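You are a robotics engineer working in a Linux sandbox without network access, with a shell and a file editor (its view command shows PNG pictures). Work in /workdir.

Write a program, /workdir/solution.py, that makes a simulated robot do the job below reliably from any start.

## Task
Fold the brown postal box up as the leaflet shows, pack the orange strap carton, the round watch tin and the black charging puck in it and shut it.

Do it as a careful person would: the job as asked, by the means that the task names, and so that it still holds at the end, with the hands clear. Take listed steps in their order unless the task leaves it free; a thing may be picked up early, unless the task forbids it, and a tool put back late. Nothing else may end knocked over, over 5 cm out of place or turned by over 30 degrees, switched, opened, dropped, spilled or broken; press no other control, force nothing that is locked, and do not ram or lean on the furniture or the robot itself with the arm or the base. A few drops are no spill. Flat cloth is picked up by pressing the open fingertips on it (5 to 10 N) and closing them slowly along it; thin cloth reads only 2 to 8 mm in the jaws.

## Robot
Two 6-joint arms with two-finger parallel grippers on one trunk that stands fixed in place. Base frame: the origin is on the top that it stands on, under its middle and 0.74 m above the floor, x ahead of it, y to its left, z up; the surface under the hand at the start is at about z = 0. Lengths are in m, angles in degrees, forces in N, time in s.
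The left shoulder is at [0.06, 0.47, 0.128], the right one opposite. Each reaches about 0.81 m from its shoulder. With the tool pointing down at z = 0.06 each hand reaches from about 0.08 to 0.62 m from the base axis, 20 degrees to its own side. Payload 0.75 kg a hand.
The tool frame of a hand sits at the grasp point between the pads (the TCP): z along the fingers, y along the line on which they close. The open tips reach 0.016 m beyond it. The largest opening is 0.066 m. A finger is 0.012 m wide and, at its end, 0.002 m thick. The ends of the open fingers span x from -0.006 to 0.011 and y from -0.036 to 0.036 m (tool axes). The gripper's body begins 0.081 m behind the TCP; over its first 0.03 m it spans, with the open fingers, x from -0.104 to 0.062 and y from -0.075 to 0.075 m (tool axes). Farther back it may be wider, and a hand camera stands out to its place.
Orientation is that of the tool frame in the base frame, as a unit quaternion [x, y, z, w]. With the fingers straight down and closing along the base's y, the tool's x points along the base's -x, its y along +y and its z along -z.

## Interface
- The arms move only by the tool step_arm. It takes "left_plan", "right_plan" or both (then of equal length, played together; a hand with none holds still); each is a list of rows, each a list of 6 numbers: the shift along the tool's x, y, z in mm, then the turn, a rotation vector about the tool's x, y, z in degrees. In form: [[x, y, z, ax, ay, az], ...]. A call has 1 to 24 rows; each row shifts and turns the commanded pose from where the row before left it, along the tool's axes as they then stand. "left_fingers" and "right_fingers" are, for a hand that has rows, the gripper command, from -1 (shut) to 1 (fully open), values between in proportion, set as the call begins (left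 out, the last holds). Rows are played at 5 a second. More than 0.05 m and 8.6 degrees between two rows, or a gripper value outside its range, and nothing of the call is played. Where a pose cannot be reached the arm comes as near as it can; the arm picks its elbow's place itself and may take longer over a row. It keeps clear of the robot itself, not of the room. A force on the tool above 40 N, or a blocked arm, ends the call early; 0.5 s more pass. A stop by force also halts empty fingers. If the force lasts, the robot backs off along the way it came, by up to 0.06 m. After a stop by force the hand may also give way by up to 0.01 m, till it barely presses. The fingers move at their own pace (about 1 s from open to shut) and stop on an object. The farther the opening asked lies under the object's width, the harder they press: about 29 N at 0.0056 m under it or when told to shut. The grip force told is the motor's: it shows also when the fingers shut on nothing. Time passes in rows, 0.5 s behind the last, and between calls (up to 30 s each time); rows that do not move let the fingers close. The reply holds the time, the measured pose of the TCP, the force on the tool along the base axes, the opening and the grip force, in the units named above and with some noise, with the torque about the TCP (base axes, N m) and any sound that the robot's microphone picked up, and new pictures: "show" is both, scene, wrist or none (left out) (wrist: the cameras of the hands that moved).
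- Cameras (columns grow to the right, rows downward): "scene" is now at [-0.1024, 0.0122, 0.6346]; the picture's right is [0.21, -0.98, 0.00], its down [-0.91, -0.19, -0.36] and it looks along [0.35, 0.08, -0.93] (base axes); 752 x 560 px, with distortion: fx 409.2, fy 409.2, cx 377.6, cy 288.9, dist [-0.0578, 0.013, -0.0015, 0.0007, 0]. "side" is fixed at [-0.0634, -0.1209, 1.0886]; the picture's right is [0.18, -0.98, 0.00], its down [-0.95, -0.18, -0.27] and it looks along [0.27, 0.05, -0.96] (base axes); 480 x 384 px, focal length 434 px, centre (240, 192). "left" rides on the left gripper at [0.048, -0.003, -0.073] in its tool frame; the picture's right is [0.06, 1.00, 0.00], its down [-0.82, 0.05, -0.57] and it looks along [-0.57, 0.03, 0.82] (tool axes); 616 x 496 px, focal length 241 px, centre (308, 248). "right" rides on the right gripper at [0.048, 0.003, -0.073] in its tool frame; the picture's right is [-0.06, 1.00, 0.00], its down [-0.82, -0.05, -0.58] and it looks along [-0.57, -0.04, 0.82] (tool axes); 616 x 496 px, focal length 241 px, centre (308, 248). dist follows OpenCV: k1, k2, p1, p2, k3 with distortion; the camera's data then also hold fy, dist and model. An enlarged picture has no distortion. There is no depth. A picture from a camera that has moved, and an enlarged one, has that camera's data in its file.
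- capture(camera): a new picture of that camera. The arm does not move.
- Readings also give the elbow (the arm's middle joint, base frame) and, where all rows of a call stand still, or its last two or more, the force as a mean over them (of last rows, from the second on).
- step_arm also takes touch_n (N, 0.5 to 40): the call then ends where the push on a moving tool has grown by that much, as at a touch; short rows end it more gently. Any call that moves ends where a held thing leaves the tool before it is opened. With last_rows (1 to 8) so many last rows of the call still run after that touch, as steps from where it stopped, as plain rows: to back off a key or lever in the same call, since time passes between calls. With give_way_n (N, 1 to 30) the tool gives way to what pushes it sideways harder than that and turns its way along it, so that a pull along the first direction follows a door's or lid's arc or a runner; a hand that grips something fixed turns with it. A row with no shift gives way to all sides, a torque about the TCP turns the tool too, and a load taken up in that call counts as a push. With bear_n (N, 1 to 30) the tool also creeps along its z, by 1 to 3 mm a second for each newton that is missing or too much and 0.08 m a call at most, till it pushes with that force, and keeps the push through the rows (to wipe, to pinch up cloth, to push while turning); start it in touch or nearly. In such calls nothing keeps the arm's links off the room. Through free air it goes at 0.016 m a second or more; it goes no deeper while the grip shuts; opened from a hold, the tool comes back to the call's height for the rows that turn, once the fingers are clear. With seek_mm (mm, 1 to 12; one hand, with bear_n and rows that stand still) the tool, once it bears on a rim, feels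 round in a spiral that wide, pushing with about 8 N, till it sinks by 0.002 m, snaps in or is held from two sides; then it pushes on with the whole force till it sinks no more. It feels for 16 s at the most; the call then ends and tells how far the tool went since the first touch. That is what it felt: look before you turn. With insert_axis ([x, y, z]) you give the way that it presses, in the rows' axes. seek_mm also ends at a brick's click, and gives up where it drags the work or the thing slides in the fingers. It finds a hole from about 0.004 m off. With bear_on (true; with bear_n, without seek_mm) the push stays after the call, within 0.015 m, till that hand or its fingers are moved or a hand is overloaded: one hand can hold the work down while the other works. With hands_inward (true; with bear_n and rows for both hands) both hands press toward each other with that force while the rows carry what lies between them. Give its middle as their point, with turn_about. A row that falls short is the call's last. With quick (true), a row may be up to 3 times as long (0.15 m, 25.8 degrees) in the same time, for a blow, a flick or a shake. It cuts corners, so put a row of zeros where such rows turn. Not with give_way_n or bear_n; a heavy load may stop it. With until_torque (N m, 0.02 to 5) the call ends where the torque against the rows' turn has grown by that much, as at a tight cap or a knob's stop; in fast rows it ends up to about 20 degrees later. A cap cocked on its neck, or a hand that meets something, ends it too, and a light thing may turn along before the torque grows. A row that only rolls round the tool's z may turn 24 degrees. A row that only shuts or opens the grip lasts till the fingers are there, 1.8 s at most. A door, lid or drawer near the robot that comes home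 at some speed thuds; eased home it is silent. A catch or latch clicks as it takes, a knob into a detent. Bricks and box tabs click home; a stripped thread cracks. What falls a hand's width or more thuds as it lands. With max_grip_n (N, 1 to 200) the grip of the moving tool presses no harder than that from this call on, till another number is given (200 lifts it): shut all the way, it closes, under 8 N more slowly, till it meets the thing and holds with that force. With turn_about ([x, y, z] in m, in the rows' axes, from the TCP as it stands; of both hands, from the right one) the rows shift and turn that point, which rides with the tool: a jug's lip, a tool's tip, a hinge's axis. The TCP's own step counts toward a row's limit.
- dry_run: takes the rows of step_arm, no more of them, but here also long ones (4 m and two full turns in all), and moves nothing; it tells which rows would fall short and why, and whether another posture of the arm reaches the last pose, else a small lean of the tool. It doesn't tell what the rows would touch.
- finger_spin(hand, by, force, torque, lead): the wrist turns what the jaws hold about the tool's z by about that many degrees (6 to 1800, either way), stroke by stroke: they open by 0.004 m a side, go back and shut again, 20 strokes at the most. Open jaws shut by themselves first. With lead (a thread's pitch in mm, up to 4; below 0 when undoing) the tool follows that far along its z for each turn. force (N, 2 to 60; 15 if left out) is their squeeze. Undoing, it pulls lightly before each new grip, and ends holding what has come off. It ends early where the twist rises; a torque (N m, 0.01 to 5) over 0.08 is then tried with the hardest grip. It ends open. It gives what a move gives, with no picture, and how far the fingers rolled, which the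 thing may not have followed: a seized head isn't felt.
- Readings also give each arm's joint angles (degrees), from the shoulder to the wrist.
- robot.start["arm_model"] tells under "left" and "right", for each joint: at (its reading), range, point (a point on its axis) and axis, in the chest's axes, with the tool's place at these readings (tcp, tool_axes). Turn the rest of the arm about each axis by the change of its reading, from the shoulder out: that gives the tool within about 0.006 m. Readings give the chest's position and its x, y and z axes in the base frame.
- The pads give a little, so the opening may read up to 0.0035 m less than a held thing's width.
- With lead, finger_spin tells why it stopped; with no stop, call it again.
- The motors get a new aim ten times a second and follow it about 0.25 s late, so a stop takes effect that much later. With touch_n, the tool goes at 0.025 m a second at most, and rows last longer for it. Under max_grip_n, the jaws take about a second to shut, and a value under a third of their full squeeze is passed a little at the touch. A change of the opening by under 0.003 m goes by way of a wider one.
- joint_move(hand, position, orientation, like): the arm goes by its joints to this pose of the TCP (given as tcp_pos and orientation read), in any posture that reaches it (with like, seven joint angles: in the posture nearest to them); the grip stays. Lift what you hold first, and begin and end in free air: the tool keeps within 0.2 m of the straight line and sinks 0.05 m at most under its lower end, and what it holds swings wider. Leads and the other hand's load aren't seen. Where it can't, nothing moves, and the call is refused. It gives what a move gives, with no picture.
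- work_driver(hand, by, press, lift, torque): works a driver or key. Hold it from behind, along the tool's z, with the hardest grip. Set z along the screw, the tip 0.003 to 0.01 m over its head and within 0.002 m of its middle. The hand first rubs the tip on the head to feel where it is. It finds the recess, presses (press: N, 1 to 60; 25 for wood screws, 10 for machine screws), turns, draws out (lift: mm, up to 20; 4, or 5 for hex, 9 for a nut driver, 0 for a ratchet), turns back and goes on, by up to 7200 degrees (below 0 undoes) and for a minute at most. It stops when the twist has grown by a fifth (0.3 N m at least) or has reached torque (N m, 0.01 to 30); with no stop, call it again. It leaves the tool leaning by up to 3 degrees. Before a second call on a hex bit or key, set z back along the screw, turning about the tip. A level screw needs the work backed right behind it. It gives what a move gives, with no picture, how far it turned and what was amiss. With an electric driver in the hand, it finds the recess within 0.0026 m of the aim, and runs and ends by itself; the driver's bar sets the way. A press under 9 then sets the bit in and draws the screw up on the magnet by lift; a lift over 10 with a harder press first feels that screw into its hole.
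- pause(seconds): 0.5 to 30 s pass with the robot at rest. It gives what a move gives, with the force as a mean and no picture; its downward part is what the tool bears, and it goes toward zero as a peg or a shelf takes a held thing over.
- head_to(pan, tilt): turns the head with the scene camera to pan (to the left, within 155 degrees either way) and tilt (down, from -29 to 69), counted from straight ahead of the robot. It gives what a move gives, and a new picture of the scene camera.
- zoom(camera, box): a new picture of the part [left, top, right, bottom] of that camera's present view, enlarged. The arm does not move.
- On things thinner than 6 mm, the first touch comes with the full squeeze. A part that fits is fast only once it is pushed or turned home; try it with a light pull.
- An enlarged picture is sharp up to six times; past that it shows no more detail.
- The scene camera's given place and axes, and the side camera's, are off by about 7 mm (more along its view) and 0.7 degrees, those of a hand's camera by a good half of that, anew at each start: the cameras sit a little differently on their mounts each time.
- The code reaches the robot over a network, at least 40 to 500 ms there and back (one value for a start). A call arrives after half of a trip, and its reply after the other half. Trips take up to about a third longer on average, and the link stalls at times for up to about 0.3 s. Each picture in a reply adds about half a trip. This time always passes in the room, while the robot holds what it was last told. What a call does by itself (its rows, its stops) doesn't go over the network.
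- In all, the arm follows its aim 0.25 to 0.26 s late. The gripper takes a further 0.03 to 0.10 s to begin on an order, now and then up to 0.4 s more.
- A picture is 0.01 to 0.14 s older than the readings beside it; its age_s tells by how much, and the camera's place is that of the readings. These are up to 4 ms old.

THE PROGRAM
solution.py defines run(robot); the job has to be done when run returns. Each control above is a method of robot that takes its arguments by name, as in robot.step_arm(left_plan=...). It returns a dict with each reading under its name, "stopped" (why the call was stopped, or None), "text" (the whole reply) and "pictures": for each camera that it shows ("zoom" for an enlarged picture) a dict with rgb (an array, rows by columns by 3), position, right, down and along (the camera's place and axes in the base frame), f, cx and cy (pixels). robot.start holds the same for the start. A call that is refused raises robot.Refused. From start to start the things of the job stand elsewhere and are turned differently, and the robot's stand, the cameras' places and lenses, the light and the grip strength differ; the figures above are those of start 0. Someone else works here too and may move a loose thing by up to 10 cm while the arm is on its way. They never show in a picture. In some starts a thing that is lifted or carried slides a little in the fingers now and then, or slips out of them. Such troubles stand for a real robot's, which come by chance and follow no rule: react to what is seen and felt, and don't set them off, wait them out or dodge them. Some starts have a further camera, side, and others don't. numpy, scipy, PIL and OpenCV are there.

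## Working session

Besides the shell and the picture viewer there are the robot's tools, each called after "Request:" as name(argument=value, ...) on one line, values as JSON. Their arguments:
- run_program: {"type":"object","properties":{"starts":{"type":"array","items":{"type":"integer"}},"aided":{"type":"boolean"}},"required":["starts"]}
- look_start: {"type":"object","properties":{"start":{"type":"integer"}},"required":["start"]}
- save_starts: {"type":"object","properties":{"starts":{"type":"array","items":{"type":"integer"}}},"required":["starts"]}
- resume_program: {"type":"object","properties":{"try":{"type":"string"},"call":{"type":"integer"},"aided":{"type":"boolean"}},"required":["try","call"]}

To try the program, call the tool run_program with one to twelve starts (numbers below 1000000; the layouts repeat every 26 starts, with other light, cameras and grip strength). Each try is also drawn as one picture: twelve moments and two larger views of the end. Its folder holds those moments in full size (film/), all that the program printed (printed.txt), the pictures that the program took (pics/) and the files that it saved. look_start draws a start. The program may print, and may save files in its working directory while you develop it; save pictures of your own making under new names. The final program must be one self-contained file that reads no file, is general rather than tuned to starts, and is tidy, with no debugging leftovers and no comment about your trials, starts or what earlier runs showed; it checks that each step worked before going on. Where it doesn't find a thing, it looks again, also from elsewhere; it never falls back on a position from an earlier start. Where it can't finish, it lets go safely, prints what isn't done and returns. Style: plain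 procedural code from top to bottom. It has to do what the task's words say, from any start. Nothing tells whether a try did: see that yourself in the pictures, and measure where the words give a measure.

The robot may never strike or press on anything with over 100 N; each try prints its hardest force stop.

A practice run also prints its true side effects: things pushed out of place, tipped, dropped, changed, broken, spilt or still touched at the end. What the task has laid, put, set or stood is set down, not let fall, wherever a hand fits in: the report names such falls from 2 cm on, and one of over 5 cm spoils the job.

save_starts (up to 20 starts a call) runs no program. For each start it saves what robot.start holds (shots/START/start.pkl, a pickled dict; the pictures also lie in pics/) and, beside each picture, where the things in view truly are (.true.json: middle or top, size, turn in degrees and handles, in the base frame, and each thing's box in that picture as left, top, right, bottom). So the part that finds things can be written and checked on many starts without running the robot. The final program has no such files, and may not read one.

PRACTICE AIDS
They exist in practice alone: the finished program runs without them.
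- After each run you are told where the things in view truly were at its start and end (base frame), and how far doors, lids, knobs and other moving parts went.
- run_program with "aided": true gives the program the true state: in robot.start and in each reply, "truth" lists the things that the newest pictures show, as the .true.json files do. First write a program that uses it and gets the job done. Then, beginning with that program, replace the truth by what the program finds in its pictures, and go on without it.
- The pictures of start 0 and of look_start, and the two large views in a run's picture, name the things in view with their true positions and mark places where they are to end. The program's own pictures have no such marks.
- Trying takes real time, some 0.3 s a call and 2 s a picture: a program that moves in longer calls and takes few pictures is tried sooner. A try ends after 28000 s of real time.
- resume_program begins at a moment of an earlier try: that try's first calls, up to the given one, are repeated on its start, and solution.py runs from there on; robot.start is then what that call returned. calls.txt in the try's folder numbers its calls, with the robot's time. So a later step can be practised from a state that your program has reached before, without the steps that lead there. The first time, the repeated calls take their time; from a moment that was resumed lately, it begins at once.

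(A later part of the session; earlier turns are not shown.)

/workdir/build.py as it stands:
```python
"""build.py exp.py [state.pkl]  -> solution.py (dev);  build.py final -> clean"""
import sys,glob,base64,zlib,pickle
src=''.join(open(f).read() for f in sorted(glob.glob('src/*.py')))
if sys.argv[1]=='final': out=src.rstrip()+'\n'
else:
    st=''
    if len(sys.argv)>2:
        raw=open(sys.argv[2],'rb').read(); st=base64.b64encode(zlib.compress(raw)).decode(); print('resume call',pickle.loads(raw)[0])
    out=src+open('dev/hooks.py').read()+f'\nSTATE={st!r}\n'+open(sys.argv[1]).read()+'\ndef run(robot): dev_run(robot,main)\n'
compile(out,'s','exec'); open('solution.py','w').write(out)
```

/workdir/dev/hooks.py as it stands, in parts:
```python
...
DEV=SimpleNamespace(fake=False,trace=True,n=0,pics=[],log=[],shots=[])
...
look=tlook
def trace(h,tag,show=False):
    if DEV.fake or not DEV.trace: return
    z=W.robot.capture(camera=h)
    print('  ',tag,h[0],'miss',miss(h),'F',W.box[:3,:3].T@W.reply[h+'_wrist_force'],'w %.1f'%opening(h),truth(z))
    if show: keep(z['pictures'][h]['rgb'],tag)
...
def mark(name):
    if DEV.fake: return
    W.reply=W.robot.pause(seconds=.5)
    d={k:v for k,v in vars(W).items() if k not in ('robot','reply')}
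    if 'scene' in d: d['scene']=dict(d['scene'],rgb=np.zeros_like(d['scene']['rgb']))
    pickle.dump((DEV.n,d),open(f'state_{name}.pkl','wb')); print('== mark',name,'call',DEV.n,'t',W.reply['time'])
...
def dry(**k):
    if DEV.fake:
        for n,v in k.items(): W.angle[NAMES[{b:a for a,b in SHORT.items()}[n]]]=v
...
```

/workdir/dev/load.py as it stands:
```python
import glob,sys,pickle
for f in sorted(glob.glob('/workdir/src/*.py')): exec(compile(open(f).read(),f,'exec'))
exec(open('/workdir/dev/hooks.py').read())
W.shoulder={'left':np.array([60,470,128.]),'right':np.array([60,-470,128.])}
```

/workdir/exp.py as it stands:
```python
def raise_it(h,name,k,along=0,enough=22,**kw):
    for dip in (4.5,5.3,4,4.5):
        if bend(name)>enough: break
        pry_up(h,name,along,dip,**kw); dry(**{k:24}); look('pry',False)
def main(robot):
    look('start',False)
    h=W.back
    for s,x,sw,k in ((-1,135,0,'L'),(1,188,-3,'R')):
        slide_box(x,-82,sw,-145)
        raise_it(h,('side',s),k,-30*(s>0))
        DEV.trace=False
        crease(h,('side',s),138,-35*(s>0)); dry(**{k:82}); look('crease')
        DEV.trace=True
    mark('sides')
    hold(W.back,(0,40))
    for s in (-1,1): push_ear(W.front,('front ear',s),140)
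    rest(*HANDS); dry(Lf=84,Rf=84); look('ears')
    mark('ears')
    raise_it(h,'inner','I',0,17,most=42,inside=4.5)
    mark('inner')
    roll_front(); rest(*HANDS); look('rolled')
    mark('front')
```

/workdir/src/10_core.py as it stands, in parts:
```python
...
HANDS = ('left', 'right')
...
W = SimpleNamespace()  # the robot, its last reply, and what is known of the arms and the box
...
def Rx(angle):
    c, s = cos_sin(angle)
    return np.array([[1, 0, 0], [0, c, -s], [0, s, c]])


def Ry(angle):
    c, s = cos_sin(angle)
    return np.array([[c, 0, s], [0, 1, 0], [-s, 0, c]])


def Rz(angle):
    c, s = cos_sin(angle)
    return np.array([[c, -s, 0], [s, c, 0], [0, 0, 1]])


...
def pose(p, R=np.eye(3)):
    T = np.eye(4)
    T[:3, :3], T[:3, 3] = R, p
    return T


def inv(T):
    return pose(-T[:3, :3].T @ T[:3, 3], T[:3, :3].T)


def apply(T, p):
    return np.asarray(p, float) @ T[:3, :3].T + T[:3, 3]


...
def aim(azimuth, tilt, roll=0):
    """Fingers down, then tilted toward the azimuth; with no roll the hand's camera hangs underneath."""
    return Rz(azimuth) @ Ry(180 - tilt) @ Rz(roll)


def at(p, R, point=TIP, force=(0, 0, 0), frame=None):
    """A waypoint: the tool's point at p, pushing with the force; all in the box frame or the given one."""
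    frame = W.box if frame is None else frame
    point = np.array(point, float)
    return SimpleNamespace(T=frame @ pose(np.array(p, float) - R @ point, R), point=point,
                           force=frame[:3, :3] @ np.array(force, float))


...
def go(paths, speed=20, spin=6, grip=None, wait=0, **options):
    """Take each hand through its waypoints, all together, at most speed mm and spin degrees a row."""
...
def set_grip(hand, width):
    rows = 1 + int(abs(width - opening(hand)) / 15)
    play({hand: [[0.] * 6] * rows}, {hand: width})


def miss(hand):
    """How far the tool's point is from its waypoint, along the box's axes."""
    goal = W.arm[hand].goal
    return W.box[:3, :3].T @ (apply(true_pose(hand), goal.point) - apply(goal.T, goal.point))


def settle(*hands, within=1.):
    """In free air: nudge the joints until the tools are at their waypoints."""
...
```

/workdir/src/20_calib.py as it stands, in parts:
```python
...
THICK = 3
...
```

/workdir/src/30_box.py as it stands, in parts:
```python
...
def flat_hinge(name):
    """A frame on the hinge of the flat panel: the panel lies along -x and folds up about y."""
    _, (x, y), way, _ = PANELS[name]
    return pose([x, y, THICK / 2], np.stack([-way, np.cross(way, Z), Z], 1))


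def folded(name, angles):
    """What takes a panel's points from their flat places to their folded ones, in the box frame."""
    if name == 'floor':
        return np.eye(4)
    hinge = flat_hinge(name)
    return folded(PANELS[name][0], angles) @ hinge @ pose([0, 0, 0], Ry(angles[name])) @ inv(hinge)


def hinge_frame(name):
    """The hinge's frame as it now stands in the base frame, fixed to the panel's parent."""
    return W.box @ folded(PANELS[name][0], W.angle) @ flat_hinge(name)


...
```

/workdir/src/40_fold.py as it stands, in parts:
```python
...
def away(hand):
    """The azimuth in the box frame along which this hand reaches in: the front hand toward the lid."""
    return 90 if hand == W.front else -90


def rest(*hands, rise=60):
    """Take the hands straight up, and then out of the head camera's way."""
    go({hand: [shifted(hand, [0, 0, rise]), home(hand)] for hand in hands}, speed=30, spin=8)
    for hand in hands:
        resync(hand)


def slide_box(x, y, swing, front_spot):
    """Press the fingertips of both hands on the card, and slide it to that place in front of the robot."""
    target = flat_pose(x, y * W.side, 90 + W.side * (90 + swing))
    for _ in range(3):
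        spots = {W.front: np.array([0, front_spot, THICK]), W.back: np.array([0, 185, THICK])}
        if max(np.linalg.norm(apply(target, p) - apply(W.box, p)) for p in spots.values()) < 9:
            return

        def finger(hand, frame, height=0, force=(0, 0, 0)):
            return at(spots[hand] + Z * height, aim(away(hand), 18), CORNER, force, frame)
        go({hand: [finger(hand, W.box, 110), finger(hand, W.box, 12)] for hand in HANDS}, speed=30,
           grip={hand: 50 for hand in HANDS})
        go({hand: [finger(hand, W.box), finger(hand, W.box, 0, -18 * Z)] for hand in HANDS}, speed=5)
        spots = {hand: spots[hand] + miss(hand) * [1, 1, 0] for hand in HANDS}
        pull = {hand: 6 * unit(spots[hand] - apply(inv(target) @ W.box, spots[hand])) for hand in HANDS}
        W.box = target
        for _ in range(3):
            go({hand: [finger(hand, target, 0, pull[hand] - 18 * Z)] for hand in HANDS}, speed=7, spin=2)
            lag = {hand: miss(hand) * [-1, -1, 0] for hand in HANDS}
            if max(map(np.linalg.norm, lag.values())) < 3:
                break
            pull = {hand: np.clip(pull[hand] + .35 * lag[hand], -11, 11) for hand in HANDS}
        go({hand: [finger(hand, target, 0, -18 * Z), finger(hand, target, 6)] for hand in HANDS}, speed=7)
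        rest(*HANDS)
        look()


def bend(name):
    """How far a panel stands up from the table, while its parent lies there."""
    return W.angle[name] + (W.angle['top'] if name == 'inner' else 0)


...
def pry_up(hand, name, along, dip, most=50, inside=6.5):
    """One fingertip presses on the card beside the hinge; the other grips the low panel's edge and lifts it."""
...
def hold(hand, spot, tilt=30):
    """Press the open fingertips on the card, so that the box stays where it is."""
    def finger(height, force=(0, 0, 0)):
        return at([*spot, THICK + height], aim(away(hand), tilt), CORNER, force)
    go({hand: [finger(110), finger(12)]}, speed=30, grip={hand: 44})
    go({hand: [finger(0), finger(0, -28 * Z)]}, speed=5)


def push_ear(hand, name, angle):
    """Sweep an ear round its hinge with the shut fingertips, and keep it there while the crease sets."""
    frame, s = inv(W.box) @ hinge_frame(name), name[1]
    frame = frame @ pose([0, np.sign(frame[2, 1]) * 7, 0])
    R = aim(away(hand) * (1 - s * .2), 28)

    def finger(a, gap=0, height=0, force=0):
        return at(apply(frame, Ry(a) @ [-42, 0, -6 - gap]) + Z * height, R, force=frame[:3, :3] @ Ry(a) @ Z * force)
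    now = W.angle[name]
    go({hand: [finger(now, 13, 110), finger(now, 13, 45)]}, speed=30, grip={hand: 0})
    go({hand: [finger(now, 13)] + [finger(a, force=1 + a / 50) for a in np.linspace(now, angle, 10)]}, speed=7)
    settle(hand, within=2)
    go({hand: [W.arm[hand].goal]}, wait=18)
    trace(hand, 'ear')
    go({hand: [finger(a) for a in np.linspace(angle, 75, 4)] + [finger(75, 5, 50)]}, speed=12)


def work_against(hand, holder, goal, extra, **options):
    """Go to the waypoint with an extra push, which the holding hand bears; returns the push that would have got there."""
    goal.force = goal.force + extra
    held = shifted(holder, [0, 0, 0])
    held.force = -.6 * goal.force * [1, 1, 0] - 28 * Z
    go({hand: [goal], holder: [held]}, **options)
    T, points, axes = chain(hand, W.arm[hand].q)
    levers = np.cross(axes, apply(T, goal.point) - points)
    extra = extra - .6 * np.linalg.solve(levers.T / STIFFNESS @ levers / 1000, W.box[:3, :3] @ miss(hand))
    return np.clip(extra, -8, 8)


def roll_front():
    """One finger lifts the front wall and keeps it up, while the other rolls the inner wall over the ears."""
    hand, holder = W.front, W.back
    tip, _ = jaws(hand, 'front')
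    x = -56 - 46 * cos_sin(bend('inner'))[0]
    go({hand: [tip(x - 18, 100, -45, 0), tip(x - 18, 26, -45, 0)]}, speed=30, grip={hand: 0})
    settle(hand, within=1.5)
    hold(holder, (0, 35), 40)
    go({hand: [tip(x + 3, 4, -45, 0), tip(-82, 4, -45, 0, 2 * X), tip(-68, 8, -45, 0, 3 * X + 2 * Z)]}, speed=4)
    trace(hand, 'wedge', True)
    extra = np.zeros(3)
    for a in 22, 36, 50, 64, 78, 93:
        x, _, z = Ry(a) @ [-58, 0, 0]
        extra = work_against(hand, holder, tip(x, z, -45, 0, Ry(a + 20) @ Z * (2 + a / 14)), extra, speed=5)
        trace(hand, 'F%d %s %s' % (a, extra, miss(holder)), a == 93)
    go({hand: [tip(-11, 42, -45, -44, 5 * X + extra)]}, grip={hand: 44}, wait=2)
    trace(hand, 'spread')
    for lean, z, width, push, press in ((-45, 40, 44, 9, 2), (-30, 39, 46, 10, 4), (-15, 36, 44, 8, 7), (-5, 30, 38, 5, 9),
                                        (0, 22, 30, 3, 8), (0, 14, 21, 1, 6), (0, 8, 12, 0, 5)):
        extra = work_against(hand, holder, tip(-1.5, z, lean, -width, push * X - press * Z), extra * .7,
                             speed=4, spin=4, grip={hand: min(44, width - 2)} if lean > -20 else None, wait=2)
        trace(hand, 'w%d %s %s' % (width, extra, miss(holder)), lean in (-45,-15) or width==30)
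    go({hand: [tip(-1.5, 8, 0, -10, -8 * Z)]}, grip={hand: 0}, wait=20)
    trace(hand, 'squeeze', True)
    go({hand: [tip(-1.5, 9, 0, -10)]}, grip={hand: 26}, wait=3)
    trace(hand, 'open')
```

```bash
cd /workdir && cat dev/t4.py; python3 dev/t4.py 030_start0 right 112 120 2>&1 | cut -c1-260; python3 - <<'EOF'
import pickle,types
L=pickle.load(open('/workdir/runs/030_start0/log.pkl','rb'))
print(L[-1]['r']['text']); print(L[-1]['r'].keys())
EOF
```

```text
exec(open('/workdir/dev/load.py').read())
run=sys.argv[1]; n,d=pickle.load(open('runs/009_start0/state_cal.pkl','rb')); vars(W).update(d)
L=pickle.load(open(f'runs/{run}/log.pkl','rb'))
np.set_printoptions(precision=1,suppress=True,linewidth=200)
for e in L:
    if not int(sys.argv[3])<=e['n']<=int(sys.argv[4]): continue
    h=sys.argv[2]; a=e['arm'][h]; r=e['r']; k=h+" joints allow a turn about the tool's z of"
    if k not in r: continue
    q=read_joints(r,h); T=forward(h,q+a['offset']); g=a['goal']
    extra=[l for l in r['text'].split('\n') if not l.startswith(('left','right','time','chest','head'))]
    print(e['n'],apply(g.T,g.point).round(),g.force.round(),'miss',apply(T,g.point)-apply(g.T,g.point),'F',r[h+'_wrist_force'],r[k],extra)
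116 [ 134. -258.   15.] [0. 0. 0.] miss [-0.7 -0.6  1.1] F [1.5, 0.4, 4.0] [210.0, -140.0] []
117 [ 134. -258.    3.] [  0.   0. -18.] miss [-1.9 -0.9 -0.4] F [-0.3, -1.0, 17.1] [150.0, -120.0] []
118 [ 176. -268.    3.] [  6.  -1. -18.] miss [-30.8   3.6  -0.2] F [3.0, -2.6, 1.9] [170.0, -130.0] ['stops so far: 1, the hardest at 40 N', 'stopped in row 5 (right hand): the force on the tool passed its limit at 40 N (the readings are from after the stop);
time: 171.3
left_tcp_pos: [0.157, 0.0593, 0.0229]
left_orientation: [0.717, 0.677, -0.12, 0.117]
left_wrist_force: [3.8, -5.1, 1.2]
left_torque: [0.21, 0.0, -0.08]
left_width: 0.05
left_finger_force: 0.0
left_joint angles: [73.9, 13.9, 0.0, 116.4, 11.3, 31.9, -28.1]
left_elbow: [0.096, 0.3451, 0.4051]
right_tcp_pos: [0.1492, -0.2629, 0.019]
right_orientation: [-0.693, 0.705, 0.1, 0.109]
right_wrist_force: [3.0, -2.6, 1.9]
right_torque: [-0.11, 0.04, -0.01]
right_width: 0.0497
right_finger_force: 0.1
right_joint angles: [60.0, -16.7, 0.0, 154.6, 16.4, 27.9, -42.6]
right_elbow: [0.0451, -0.4951, 0.432]
left joints allow a turn about the tool's z of: [140.0, -200.0]
right joints allow a turn about the tool's z of: [170.0, -130.0]
chest position: [0.0001, -0.0002, 0.1282]
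chest axes: [[1.0, 0.0, 0.0001], [0.0, 1.0, 0.0], [-0.0001, 0.0, 1.0]]
head pan, tilt: [0.0, 68.0]
stops so far: 1, the hardest at 40 N
stopped in row 5 (right hand): the force on the tool passed its limit at 40 N (the readings are from after the stop); the commanded pose is now the measured one
dict_keys(['stopped', 'text', 'time', 'left_tcp_pos', 'left_orientation', 'left_wrist_force', 'left_torque', 'left_width', 'left_finger_force', 'left_joint angles', 'left_elbow', 'right_tcp_pos', 'right_orientation', 'right_wrist_force', 'right_torque', 'right_width', 'right_finger_force', 'right_joint angles', 'right_elbow', "left joints allow a turn about the tool's z of", "right joints allow a turn about the tool's z of", 'chest position', 'chest axes', 'head pan, tilt', 'stops so far', 'stopped in row 5 (right hand)'])
```

```bash
cd /workdir && ls runs/030_start0 runs/030_start0/film; tail -5 runs/030_start0/calls.txt | cut -c1-200
```

```text
runs/030_start0:
calls.txt
film
film.png
log.pkl
pics
printed.txt
sheet.jpg
shots.pkl
solution.py

runs/030_start0/film:
00_80s.png
01_86s.png
02_91s.png
03_104s.png
04_110s.png
05_118s.png
06_125s.png
07_135s.png
08_144s.png
09_162s.png
10_171s.png
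11_171s.png
114 162.9 s zoom
115 163.1 s zoom
116 167.3 s step_arm
117 169.7 s step_arm
118 171.3 s step_arm
```

```bash
cd /workdir && python3 - <<'EOF'
s=open('src/40_fold.py').read()
s=s.replace("np.array([0, 185, THICK])","np.array([0, 150, THICK])")
open('src/40_fold.py','w').write(s)
s=open('exp.py').read()
s=s.replace("        DEV.trace=True\n","        DEV.trace=True; mark('side'+k)\n").replace("        raise_it(h,('side',s),k,-30*(s>0))\n        DEV.trace=False\n","        DEV.trace=False\n        raise_it(h,('side',s),k,-30*(s>0))\n").replace("    mark('sides')\n","")
open('exp.py','w').write(s)
EOF
python3 build.py exp.py runs/020_start0/state_A.pkl
```

```text
resume call 62
```

Request:
resume_program(try="020_start0", call=62, aided=true)

```text
start 0: the program ran to its end; ended at 299 s after 118 calls; force stops 1, the hardest at 40 N; side effects: post box right front ear is still touched; picture: runs/031_start0/film.png
truly, at the start (base frame, m): brown postal box middle [0.195, -0.045, 0.002], turned 164.0 degrees; orange strap carton middle [0.11, 0.253, 0.013], turned 111.0 degrees; brown postal box inside top [0.195, -0.047, 0.003], turned 164.0 degrees; round watch tin middle [0.038, 0.229, 0.014], turned 108.0 degrees; black charging puck middle [0.179, 0.275, 0.013], turned 108.0 degrees; brown postal box left lid wing middle [0.239, -0.254, 0.002], turned to 0.0 degrees (shut 90.0, open 0.0); goods tray middle [0.11, 0.253, 0.006], turned 108.0 degrees; brown postal box lid flap middle [0.12, -0.307, 0.002], turned to 0.0 degrees (shut 90.0, open 0.0); brown postal box left back ear middle [0.275, -0.167, 0.002], turned to 0.0 degrees (shut 90.0, open 0.0); brown postal box inner wall middle [0.236, 0.099, 0.002], turned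 to 0.0 degrees (shut 90.0, open 0.0); brown postal box lid middle [0.144, -0.224, 0.002], turned to 0.0 degrees (shut 90.0, open 0.0); brown postal box wall top middle [0.229, 0.073, 0.002], turned to -0.0 degrees (shut 90.0, open 0.0); brown postal box front wall middle [0.221, 0.047, 0.002], turned to -0.0 degrees (shut 90.0, open 0.0); brown postal box left front ear middle [0.328, 0.018, 0.002], turned to -0.0 degrees (shut 90.0, open 0.0); brown postal box right front ear middle [0.116, 0.079, 0.002], turned to -0.0 degrees (shut 90.0, open 0.0); postal box leaflet middle [0.464, -0.016, 0.133], turned -83.0 degrees
truly, at the end (base frame, m): brown postal box middle [0.211, -0.095, 0.002], turned 174.0 degrees; orange strap carton middle [0.11, 0.253, 0.013], turned 111.0 degrees; brown postal box inside top [0.211, -0.097, 0.003], turned 174.0 degrees; round watch tin middle [0.038, 0.229, 0.014], turned 108.0 degrees; black charging puck middle [0.179, 0.275, 0.013], turned 108.0 degrees; brown postal box right front ear middle [0.142, 0.009, 0.026], turned to 14.6 degrees (shut 90.0, open 0.0); brown postal box back wall middle [0.202, -0.191, 0.002], turned to 0.0 degrees (shut 90.0, open 0.0); brown postal box right side middle [0.125, -0.087, 0.026], turned to 89.4 degrees (shut 90.0, open 0.0); brown postal box right back ear middle [0.115, -0.181, 0.025], turned to -1.3 degrees (shut 90.0, open 0.0); brown postal box front wall middle [0.221, 0.0, 0.002], turned to -0.0 degrees (shut 90.0, open 0.0); brown postal box wall top middle [0.224, 0.027, 0.002], turned to 0.7 degrees (shut 90.0, open 0.0); brown postal box inner wall middle [0.227, 0.054, 0.002], turned to 1.4 degrees (shut 90.0, open 0.0); brown postal box left side middle [0.303, -0.105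, 0.025], turned to 76.7 degrees (shut 90.0, open 0.0); brown postal box left back ear middle [0.294, -0.199, 0.025], turned to -1.0 degrees (shut 90.0, open 0.0); brown postal box left front ear middle [0.282, -0.03, 0.032], turned to 81.3 degrees (shut 90.0, open 0.0); brown postal box lid middle [0.192, -0.281, 0.002], turned to -0.0 degrees (shut 90.0, open 0.0)
truly, parts that move: brown postal box left lid wing turns from 90 (shut) to 0 (open) degrees: 0 at the start, 0 to 0.9 on the way, 0.8 at the end; brown postal box lid flap turns from 90 (shut) to 0 (open) degrees: 0 at the start, 0 to 0.6 on the way, 0.5 at the end; brown postal box left back ear turns from 90 (shut) to 0 (open) degrees: 0 at the start, -6.6 to 0.1 on the way, -1 at the end; brown postal box inner wall turns from 90 (shut) to 0 (open) degrees: 0 at the start, 0 to 1.4 on the way, 1.4 at the end; brown postal box lid turns from 90 (shut) to 0 (open) degrees: 0 at the start, -0.4 to 0.1 on the way, -0 at the end; brown postal box wall top turns from 90 (shut) to 0 (open) degrees: -0 at the start, -0.3 to 0.7 on the way, 0.7 at the end; brown postal box front wall turns from 90 (shut) to 0 (open) degrees: -0 at the start, -0.1 to 0.3 on the way, -0 at the end; brown postal box left front ear turns from 90 (shut) to 0 (open) degrees: -0 at the start, -6.4 to 146.6 on the way, 81.3 at the end
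LOOK start 80.8 box 166,-76,180 moved 0,0,-0  
LOOK  99.6 box 141,-79,181 moved -6,-3,1  
LOOK  115.6 box 137,-80,180 moved -2,-2,0  
LOOK pry 150.7 box 131,-77,177 moved 6,-3,-3 L=26 
LOOK crease 177.3 box 135,-71,177 moved -4,-6,-0 L=81 
== mark sideL call 122 t 179.0
LOOK  197.7 box 184,-82,177 moved 4,0,0 L=80 
LOOK pry 234.6 box 188,-79,179 moved -4,-3,2 L=80 R=27 
LOOK crease 261.6 box 188,-79,178 moved 0,0,-1 L=80 R=80 
== mark sideR call 168 t 263.3
   ear l miss [-1.1  0.2  1.3] F [-1.3  6.1 -3.1] w 0.0 dbox 0,0,-0 L=77 R=80 Lf=141 Rf=-1 Lb=-1 Rb=-1
in (-1,1): push_ear(W.front,('front ear',s),140)
                     ~~~~~~~~^^^^^^^^^^^^^^^^^^^^^^^^^^^^^
  File "solution.py", line 695, in push_ear
    go({hand: [finger(now, 13)] + [finger(a, force=1 + a / 50) for a in np.linspace(now, angle, 10)]}, speed=7)
    ~~^^^^^^^^^^^^^^^^^^^^^^^^^^^^^^^^^^^^^^^^^^^^^^^^^^^^^^^^^^^^^^^^^^^^^^^^^^^^^^^^^^^^^^^^^^^^^^^^^^^^^^^^^
  File "solution.py", line 224, in go
    play({hand: plan + [[0.] * 6] * wait for hand, plan in rows.items()}, grip, **options)
    ~~~~^^^^^^^^^^^^^^^^^^^^^^^^^^^^^^^^^^^^^^^^^^^^^^^^^^^^^^^^^^^^^^^^^^^^^^^^^^^^^^^^^^
  File "solution.py", line 232, in play
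    raise Failed('the arm was stopped: ' + W.reply['stopped'])
<run_path>.Failed: the arm was stopped: stopped in row 20 (left hand): the force on the tool passed its limit at 40 N (the readings are from after the stop); the commanded pose is now the measured one
```

```bash
cd /workdir && ls runs/031_start0/film; python3 dev/t4.py 031_start0 left 169 190 2>&1 | cut -c1-200; python3 dev/t4.py 031_start0 right 169 190 2>&1 | cut -c1-200 | tail -3
```

```text
00_80s.png
01_92s.png
02_104s.png
03_116s.png
04_130s.png
05_150s.png
06_177s.png
07_198s.png
08_224s.png
09_252s.png
10_282s.png
11_299s.png
171 [297.  28.  50.] [0. 0. 0.] miss [ 0.5 -0.8 -0.5] F [0.7, -0.5, 3.6] [150.0, -200.0] []
172 [245. -41.  14.] [ 3. -3. -0.] miss [-6.3 14.3  2.2] F [-2.3, 9.9, 0.7] [160.0, -180.0] []
173 [245. -41.  14.] [ 3. -3. -0.] miss [ 5.9 -0.4  0.9] F [-4.4, 8.9, 1.5] [160.0, -180.0] []
174 [245. -41.  14.] [ 3. -3. -0.] miss [3.7 0.6 0.7] F [4.7, -9.7, -2.9] [160.0, -180.0] []
175 [245. -41.  14.] [ 3. -3. -0.] miss [ 1.3 -0.2  0.7] F [2.9, -7.4, -3.5] [160.0, -180.0] []
176 [245. -41.  14.] [ 3. -3. -0.] miss [ 1.1 -0.3  1.3] F [1.1, -6.1, -3.1] [160.0, -180.0] []
178 [241.   9.  65.] [0. 0. 0.] miss [-5.  -0.1 -1.6] F [-0.3, -0.6, -6.2] [160.0, -180.0] []
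179 [84. 34. 50.] [0. 0. 0.] miss [-4.6  1.8 -1.8] F [1.0, 0.0, 3.9] [120.0, -220.0] []
180 [132. -37.  14.] [-3. -2. -0.] miss [-16.5  58.9  -5.8] F [1.7, -4.6, 0.6] [110.0, -230.0] ['stops so far: 1, the hardest at 40 N', 'stopped in row 20 (left hand): the force on the tool passed its
169 [ 187. -119.   15.] [0. 0. 0.] miss [-0.3  0.1  0.3] F [1.6, 0.7, 4.2] [230.0, -120.0] []
170 [ 187. -119.    3.] [  0.   0. -28.] miss [-0.3 -0.4  0. ] F [0.6, 2.6, 19.2] [240.0, -110.0] []
```

View /workdir/runs/031_start0/film.png

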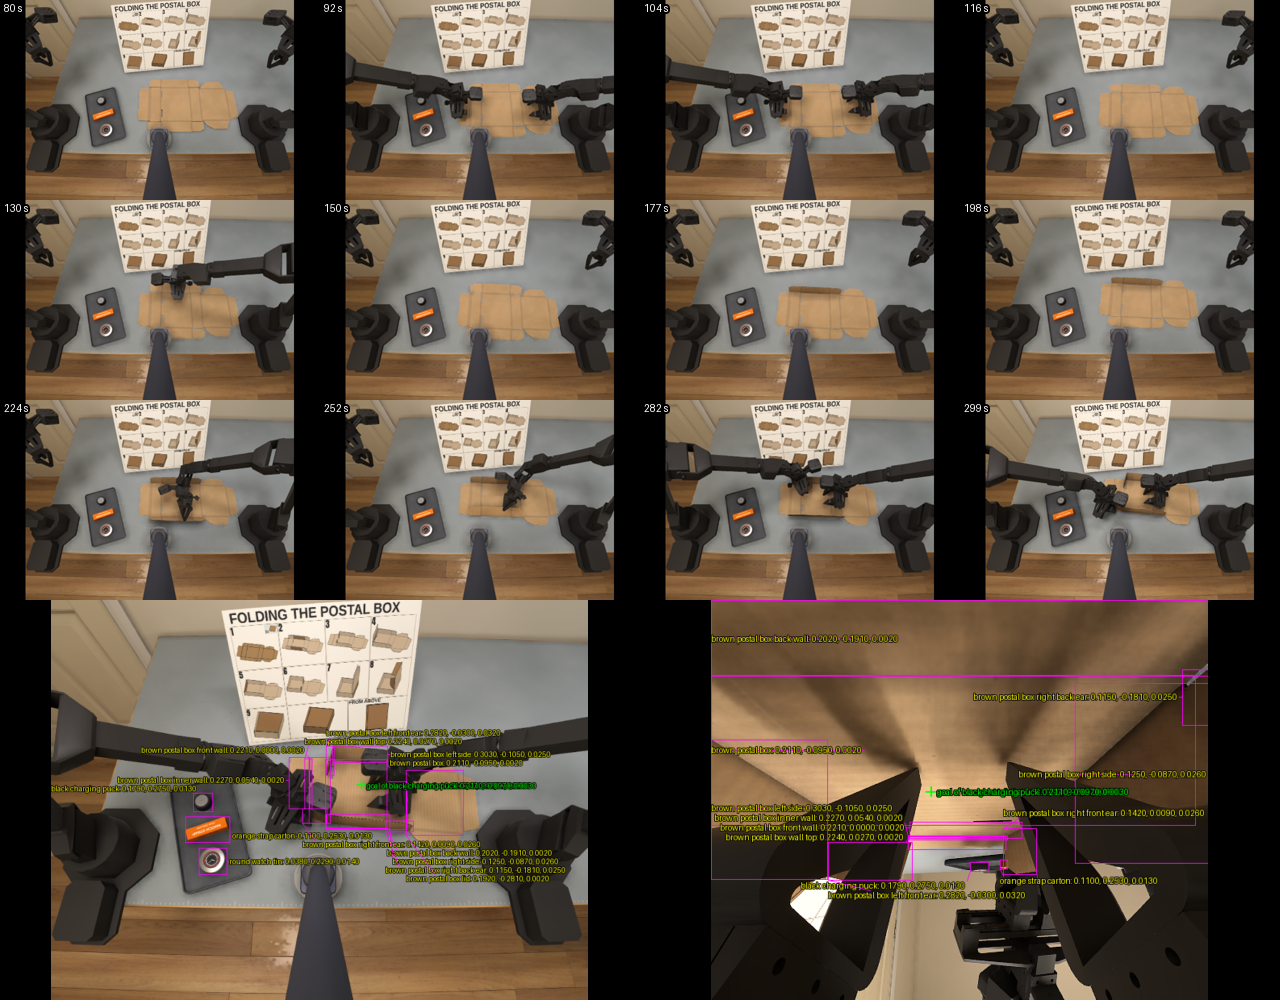

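```bash
cd /workdir && cat > exp.py <<'EOF'
def main(robot):
    hold(W.back,(0,40))
    for s in (1,-1): push_ear(W.front,('front ear',s),140)
    rest(*HANDS); dry(Lf=84,Rf=84); look('ears')
    mark('ears')
EOF
python3 - <<'EOF'
exec(open('/workdir/dev/load.py').read())
n,d=pickle.load(open('runs/031_start0/state_sideR.pkl','rb')); vars(W).update(d)
name=('front ear',1); hand='left'
frame, s = inv(W.box) @ hinge_frame(name), name[1]
print(frame.round(2), W.box[:3,3])
frame = frame @ pose([0, np.sign(frame[2, 1]) * 7, 0])
R = aim(away(hand) * (1 - s * .2), 28); print(R.round(2))
for a in (0,15,30,60,90,140): print(a, apply(frame, Ry(a) @ [-42, 0, -6]))
EOF
python3 -c "
from PIL import Image
im=Image.open('/workdir/runs/031_start0/film/11_299s.png'); print(im.size)
w,h=im.size; im.crop((int(w*.3),int(h*.25),int(w*.75),int(h*.7))).resize((900,670),Image.LANCZOS).save('/workdir/v/a.png')"
```

```text
[[ -0.   -0.2  -1.   86.5]
 [  1.    0.    0.  -68.3]
 [  0.   -1.    0.2   1.5]
 [  0.    0.    0.    1. ]] [187.7 -79.    0. ]
[[-0.3 -0.9  0.1]
 [-0.8  0.3  0.5]
 [-0.5  0.  -0.9]]
0 [  93.6 -110.3    7.4]
15 [  82.7 -110.4    9.2]
30 [  72.1 -107.7   11. ]
60 [ 54.8 -94.5  14. ]
90 [ 46.3 -74.3  15.4]
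140 [ 56.5 -40.   13.7]
(640, 400)
```

View /workdir/v/a.png

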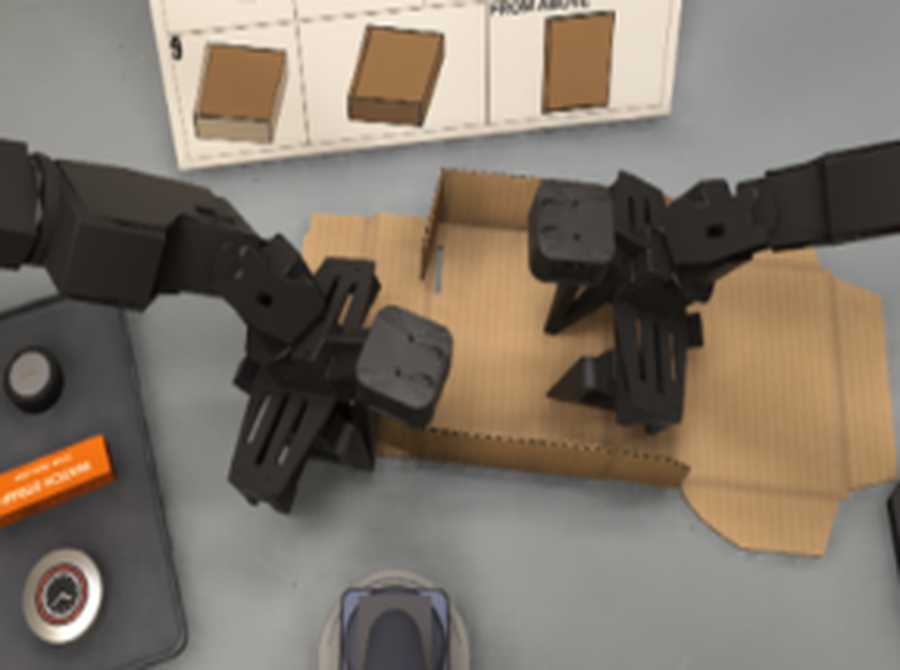

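```bash
cd /workdir && python3 - <<'EOF'
s=open('src/40_fold.py').read()
a=s.index('def push_ear('); b=s.index('def work_against(')
c=s.index('def roll_front(')
ear='''def push_ear(hand, holder, name, angle):
    """Sweep an ear round its hinge with the shut fingertips, and keep it there while the crease sets."""
    frame, s = inv(W.box) @ hinge_frame(name), name[1]
    frame = frame @ pose([0, np.sign(frame[2, 1]) * 7, 0])
    R = aim(away(hand) * (1 - s * .2), 28)

    def finger(a, gap=0, height=0, force=0):
        p = apply(frame, Ry(a) @ [-42, 0, -6 - gap])
        return at([*p[:2], max(p[2], 14) + height], R, force=frame[:3, :3] @ Ry(a) @ Z * force)
    now, extra = W.angle[name], np.zeros(3)
    go({hand: [finger(now, 13, 110), finger(now, 13, 45)]}, speed=30, grip={hand: 0})
    settle(hand, within=2)
    go({hand: [finger(now, 13)] + [finger(a, force=1 + a / 35) for a in np.linspace(now, angle - 25, 8)]}, speed=7)
    for a, wait in (angle - 10, 0), (angle, 0), (angle, 0), (angle, 18):
        extra = work_against(hand, holder, finger(a, force=5), extra, speed=7, wait=wait)
    trace(hand, 'ear')
    go({hand: [finger(a) for a in np.linspace(angle, 75, 4)] + [finger(75, 5, 50)]}, speed=12)


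'''
s=s[:a]+s[b:c]+ear+s[c:]
open('src/40_fold.py','w').write(s)
EOF
cat > exp.py <<'EOF'
def raise_it(h,name,k,along=0,enough=22,**kw):
    for dip in (4.5,5.3,4,4.5):
        if bend(name)>enough: break
        pry_up(h,name,along,dip,**kw); dry(**{k:24}); look('pry',False)
def main(robot):
    h=W.back
    hold(W.back,(0,40))
    for s in (-1,1): push_ear(W.front,h,('front ear',s),140)
    rest(*HANDS); dry(Lf=84,Rf=84); look('ears')
    mark('ears')
    raise_it(h,'inner','I',0,17,most=42,inside=4.5)
    mark('inner')
    roll_front(); rest(*HANDS); look('rolled')
    mark('front')
EOF
grep -n "pause" runs/031_start0/calls.txt | tail -3; python3 build.py exp.py runs/031_start0/state_sideR.pkl
```

```text
62:62 80.8 s pause
122:122 179.0 s pause
168:168 263.3 s pause
resume call 168
```

Request:
resume_program(try="031_start0", call=168, aided=true)

```text
start 0: the program ran to its end; ended at 374 s after 56 calls; force stops 1, the hardest at 47 N; side effects: none; picture: runs/032_start0/film.png
truly, at the start (base frame, m): brown postal box middle [0.195, -0.045, 0.002], turned 164.0 degrees; orange strap carton middle [0.11, 0.253, 0.013], turned 111.0 degrees; brown postal box inside top [0.195, -0.047, 0.003], turned 164.0 degrees; round watch tin middle [0.038, 0.229, 0.014], turned 108.0 degrees; black charging puck middle [0.179, 0.275, 0.013], turned 108.0 degrees; brown postal box left lid wing middle [0.239, -0.254, 0.002], turned to 0.0 degrees (shut 90.0, open 0.0); goods tray middle [0.11, 0.253, 0.006], turned 108.0 degrees; brown postal box lid flap middle [0.12, -0.307, 0.002], turned to 0.0 degrees (shut 90.0, open 0.0); brown postal box left back ear middle [0.275, -0.167, 0.002], turned to 0.0 degrees (shut 90.0, open 0.0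); brown postal box inner wall middle [0.236, 0.099, 0.002], turned to 0.0 degrees (shut 90.0, open 0.0); brown postal box lid middle [0.144, -0.224, 0.002], turned to 0.0 degrees (shut 90.0, open 0.0); brown postal box wall top middle [0.229, 0.073, 0.002], turned to -0.0 degrees (shut 90.0, open 0.0); brown postal box front wall middle [0.221, 0.047, 0.002], turned to -0.0 degrees (shut 90.0, open 0.0); brown postal box left front ear middle [0.328, 0.018, 0.002], turned to -0.0 degrees (shut 90.0, open 0.0); brown postal box right front ear middle [0.116, 0.079, 0.002], turned to -0.0 degrees (shut 90.0, open 0.0); postal box leaflet middle [0.464, -0.016, 0.133], turned -83.0 degrees
truly, at the end (base frame, m): brown postal box middle [0.184, -0.101, 0.002], turned -178.0 degrees; orange strap carton middle [0.11, 0.253, 0.013], turned 111.0 degrees; brown postal box inside top [0.184, -0.103, 0.003], turned -178.0 degrees; round watch tin middle [0.038, 0.229, 0.014], turned 108.0 degrees; black charging puck middle [0.179, 0.275, 0.013], turned 108.0 degrees; brown postal box inner wall middle [0.18, 0.047, 0.012], turned to 22.9 degrees (shut 90.0, open 0.0); brown postal box wall top middle [0.18, 0.022, 0.002], turned to 1.1 degrees (shut 90.0, open 0.0); brown postal box back wall middle [0.187, -0.197, 0.002], turned to 0.0 degrees (shut 90.0, open 0.0); brown postal box front wall middle [0.181, -0.006, 0.002], turned to 0.2 degrees (shut 90.0, open 0.0); brown postal box left side middle [0.275, -0.099, 0.025], turned to 80.7 degrees (shut 90.0, open 0.0); brown postal box right side middle [0.087, -0.104, 0.023], turned to 64.5 degrees (shut 90.0, open 0.0); brown postal box left back ear middle [0.278, -0.194, 0.025], turned to -1.3 degrees (shut 90.0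, open 0.0); brown postal box right back ear middle [0.09, -0.2, 0.023], turned to -1.1 degrees (shut 90.0, open 0.0); brown postal box left front ear middle [0.265, -0.002, 0.026], turned to 12.4 degrees (shut 90.0, open 0.0); brown postal box right front ear middle [0.084, -0.007, 0.023], turned to -1.1 degrees (shut 90.0, open 0.0); brown postal box lid middle [0.19, -0.288, 0.002], turned to -0.0 degrees (shut 90.0, open 0.0)
truly, parts that move: brown postal box left lid wing turns from 90 (shut) to 0 (open) degrees: 0 at the start, 0 to 0.9 on the way, 0.8 at the end; brown postal box lid flap turns from 90 (shut) to 0 (open) degrees: 0 at the start, 0 to 0.6 on the way, 0.5 at the end; brown postal box left back ear turns from 90 (shut) to 0 (open) degrees: 0 at the start, -6.6 to 0.1 on the way, -1.3 at the end; brown postal box inner wall turns from 90 (shut) to 0 (open) degrees: 0 at the start, 0 to 44.3 on the way, 22.9 at the end; brown postal box lid turns from 90 (shut) to 0 (open) degrees: 0 at the start, -0.3 to 0.1 on the way, -0 at the end; brown postal box wall top turns from 90 (shut) to 0 (open) degrees: -0 at the start, -0.3 to 7.5 on the way, 1.1 at the end; brown postal box front wall turns from 90 (shut) to 0 (open) degrees: -0 at the start, -11.3 to 0.3 on the way, 0.2 at the end; brown postal box left front ear turns from 90 (shut) to 0 (open) degrees: -0 at the start, -6.4 to 28.8 on the way, 12.4 at the end
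   ear l miss [-36.3 -14.2   4.9] F [ -7.8 -22.2  13.8] w 0.0 dbox 1,1,-0 TILT 3 z0.005 L=112 R=80 Lf=29 Rf=-1 Lb=-3 Rb=-1 F=-11 T=8 I=1 B=3
   ear l miss [ 3.5  1.  -0.5] F [ 2.6 -4.9  0.3] w 0.0 dbox 8,-3,4 L=81 R=64 Lf=12 Rf=-1 Lb=-1 Rb=-1 T=1 I=1
LOOK ears 318.2 box 179,-89,182 moved 9,10,4 L=81 R=64 
== mark ears call 195 t 319.8
   lean a 16.0 phi 15.1 Fz 26.4 in [2.6 0.6 2. ] out [-41.3  13.8] w 45.4 g 11.6 dbox 0,1,-0 L=
   lean a 26.9 phi 25.9 Fz 24.5 in [2.8 0.7 2.2] out [-37.6  21.8] w 45.0 g 10.4 dbox 0,2,-0 L=
   lean a 37.2 phi 36.0 Fz 25.2 in [3.3 1.4 2.4] out [-32.8  28.6] w 44.6 g 4.5 dbox 0,2,-0 L=
   lean a 43.9 phi 42.0 Fz 21.1 in [3.7 1.5 2.2] out [-29.3  31.8] w 44.3 g 3.4 dbox 0,2,-0 L=
LOOK pry 356.3 box 179,-95,182 moved 0,6,-0 L=81 R=64 I=21 
== mark inner call 218 t 358.0
  File "solution.py", line 864, in main
    roll_front(); rest(*HANDS); look('rolled')
    ~~~~~~~~~~^^
  File "solution.py", line 724, in roll_front
    go({hand: [tip(x + 3, 4, -45, 0), tip(-82, 4, -45, 0, 2 * X), tip(-68, 8, -45, 0, 3 * X + 2 * Z)]}, speed=4)
    ~~^^^^^^^^^^^^^^^^^^^^^^^^^^^^^^^^^^^^^^^^^^^^^^^^^^^^^^^^^^^^^^^^^^^^^^^^^^^^^^^^^^^^^^^^^^^^^^^^^^^^^^^^^^
  File "solution.py", line 224, in go
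    play({hand: plan + [[0.] * 6] * wait for hand, plan in rows.items()}, grip, **options)
    ~~~~^^^^^^^^^^^^^^^^^^^^^^^^^^^^^^^^^^^^^^^^^^^^^^^^^^^^^^^^^^^^^^^^^^^^^^^^^^^^^^^^^^
  File "solution.py", line 232, in play
    raise Failed('the arm was stopped: ' + W.reply['stopped'])
<run_path>.Failed: the arm was stopped: stopped in row 13 (left hand): the force on the tool passed its limit at 47 N (the readings are from after the stop); the commanded pose is now the measured one
```

```bash
cd /workdir && python3 dev/t4.py 032_start0 left 219 230 2>&1 | cut -c1-200; python3 - <<'EOF'
import pickle
L=pickle.load(open('/workdir/runs/032_start0/log.pkl','rb'))
print('\n'.join(l for l in L[-1]['r']['text'].split('\n') if l.startswith('left')))
print(L[-1]['arm']['left']['q'], L[-2]['arm']['left']['q'])
from PIL import Image
import glob
f=sorted(glob.glob('/workdir/runs/032_start0/film/*'))[-1]
im=Image.open(f); w,h=im.size; im.crop((int(w*.1),int(h*.2),int(w*.7),int(h*.75))).resize((900,520),Image.LANCZOS).save('/workdir/v/a.png')
EOF
```

```text
219 [171.  93.  28.] [0. 0. 0.] miss [ 0.2  1.5 -0.9] F [-0.1, -0.6, 2.8] [130.0, -220.0] []
220 [171.  93.  28.] [0. 0. 0.] miss [-0.9  0.1 -1.3] F [-1.9, 5.3, -0.5] [130.0, -220.0] []
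221 [171.  93.  28.] [0. 0. 0.] miss [-1.   0.1 -0.9] F [1.6, -4.7, -3.7] [130.0, -220.0] []
224 [173.  44.   9.] [ 0. -3.  2.] miss [-0.6 24.5 -4.4] F [1.3, -0.2, 1.3] [120.0, -230.0] ['stops so far: 1, the hardest at 47 N', 'stopped in row 13 (left hand): the force on the tool passed its li
left_tcp_pos: [0.1828, 0.0851, 0.0123]
left_orientation: [-0.028, 0.93, -0.365, 0.024]
left_wrist_force: [1.3, -0.2, 1.3]
left_torque: [-0.08, 0.07, 0.02]
left_width: 0.0
left_finger_force: 0.0
left_joint angles: [66.3, 10.4, 0.0, 137.4, 126.3, 15.4, -53.0]
left_elbow: [0.1049, 0.3671, 0.4118]
left joints allow a turn about the tool's z of: [120.0, -230.0]
[ -67.65559019   12.58339062  132.70965451 -122.21069254   14.0322488
   47.37562691] [ -63.88927499    3.11119479  141.6544664  -114.32081527   15.71829948
   42.35167101]
```

View /workdir/v/a.png

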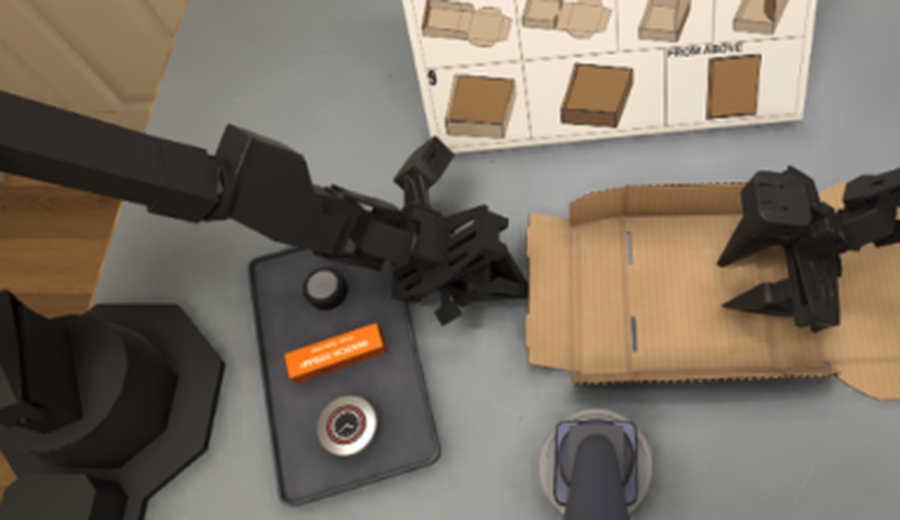

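```bash
cd /workdir
python3 - <<'EOF'
s=open('src/40_fold.py').read()
a=s.index('def push_ear('); b=s.index('def roll_front(')
ear='''def twist_ear(hand, name, angle):
    """Take an ear by its top edge, turn it about its hinge with the wrist, and hold it there while the crease sets."""
    side = ('side', name[1])
    frame = W.box @ folded(side, {side: np.clip(W.angle[side], 78, 84)}) @ flat_hinge(name)
    up = np.sign(frame[2, 1])
    R = Rx(90 * up) @ Rz(180) @ Ry(-15)

    def astride(a, height=24):
        return at(Ry(a) @ [-31 - .27 * (height - 24), up * height, 0], Ry(a) @ R, frame=frame)
    now = W.angle[name]
    go({hand: [astride(now, 130), astride(now, 62)]}, speed=30, spin=8, grip={hand: 34})
    settle(hand, within=2)
    go({hand: [astride(now)]}, speed=12)
    set_grip(hand, 0)
    trace(hand, 'gripped')
    go({hand: [astride(a) for a in np.linspace(now, angle, 10)]}, spin=8, wait=22)
    trace(hand, 'ear')
    go({hand: [astride(a) for a in np.linspace(angle, 88, 5)]}, spin=8)
    set_grip(hand, 24)
    go({hand: [astride(88, 100)]})


'''
s=s[:a]+ear+s[b:]
a=s.index("    x = -56 - 46"); b=s.index("    go({hand: [tip(-11, 42")
s=s[:a]+'''    x, _, z = Ry(bend('inner')) @ [-46, 0, 0] - 55 * X
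    go({hand: [tip(x - 14, 100, -45, 0), tip(x - 14, z + 8, -45, 0)]}, speed=30, grip={hand: 0})
    settle(hand, within=1.5)
    hold(holder, (0, 35), 40)
    go({hand: [tip(x - 6, z - 12, -45, 0), tip(x + 4, z - 14, -45, 0, X + Z)]}, speed=4)
    trace(hand, 'wedge', True)
    extra = np.zeros(3)
    for a, radius in (15, 83), (23, 78), (32, 72), (43, 67), (56, 64), (70, 62), (84, 61), (97, 61):
        x, _, z = Ry(a) @ [-radius, 0, 0]
        extra = work_against(hand, holder, tip(x, z, -45, 0, Ry(a + 25) @ Z * (2 + a / 14)), extra, speed=5)
        trace(hand, 'F%d %s %s' % (a, extra, miss(holder)), a == 97)
'''+s[b:]
open('src/40_fold.py','w').write(s)
EOF
cat > exp.py <<'EOF'
def raise_it(h,name,k,along=0,enough=22,**kw):
    for dip in (4.5,5.3,4,4.5):
        if bend(name)>enough: break
        pry_up(h,name,along,dip,**kw); dry(**{k:30}); look('pry',False)
def main(robot):
    h=W.back
    hold(W.back,(0,130),25)
    for s in (-1,1): twist_ear(W.front,('front ear',s),148)
    rest(*HANDS); dry(Lf=84,Rf=84); look('ears')
    mark('ears')
    DEV.trace=False
    raise_it(h,'inner','I',0,27,most=42,inside=4.5)
    DEV.trace=True
    mark('inner')
    roll_front(); rest(*HANDS); look('rolled')
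    mark('front')
EOF
python3 - <<'EOF'
exec(open('/workdir/dev/load.py').read())
for up in (1,-1): print((Rx(90 * up) @ Rz(180) @ Ry(-15)).round(2).tolist())
EOF
sed -i 's/^np.set_printoptions(precision=1/np.set_printoptions(precision=1/' dev/hooks.py; python3 dev/dry.py runs/031_start0/state_sideR.pkl 2>&1 | tail -60
```

```text
[[-0.97, -0.0, 0.26], [-0.26, -0.0, -0.97], [0.0, -1.0, 0.0]]
[[-0.97, -0.0, 0.26], [0.26, -0.0, 0.97], [-0.0, 1.0, 0.0]]
l twist_ear:139 < main:8 {'trunk': -7} [-89, 17, 107, 12, 39, -4]
l twist_ear:142 < main:8 {'trunk': -7} [-85, 46, 55, 2, 90, 154]
r pry_up:67 < raise_it:4 < main:12 {'jump': -17} [76, 51, 48, -2, 83, 80]
r hold:111 < roll_front:156 < main:15 {'jump': -16} [61, 3, 140, 87, 17, -108]
l work_against:120 < roll_front:168 < main:15 {'jump': -18, 'hands': 17} [-74, 35, 77, -1, 66, -72]
r rest:11 < main:15 {'jump': -15} [23, -32, 116, -2, 96, -20]
time 160.60000000000002
```

```bash
cd /workdir && python3 build.py exp.py runs/031_start0/state_sideR.pkl
```

```text
resume call 168
```

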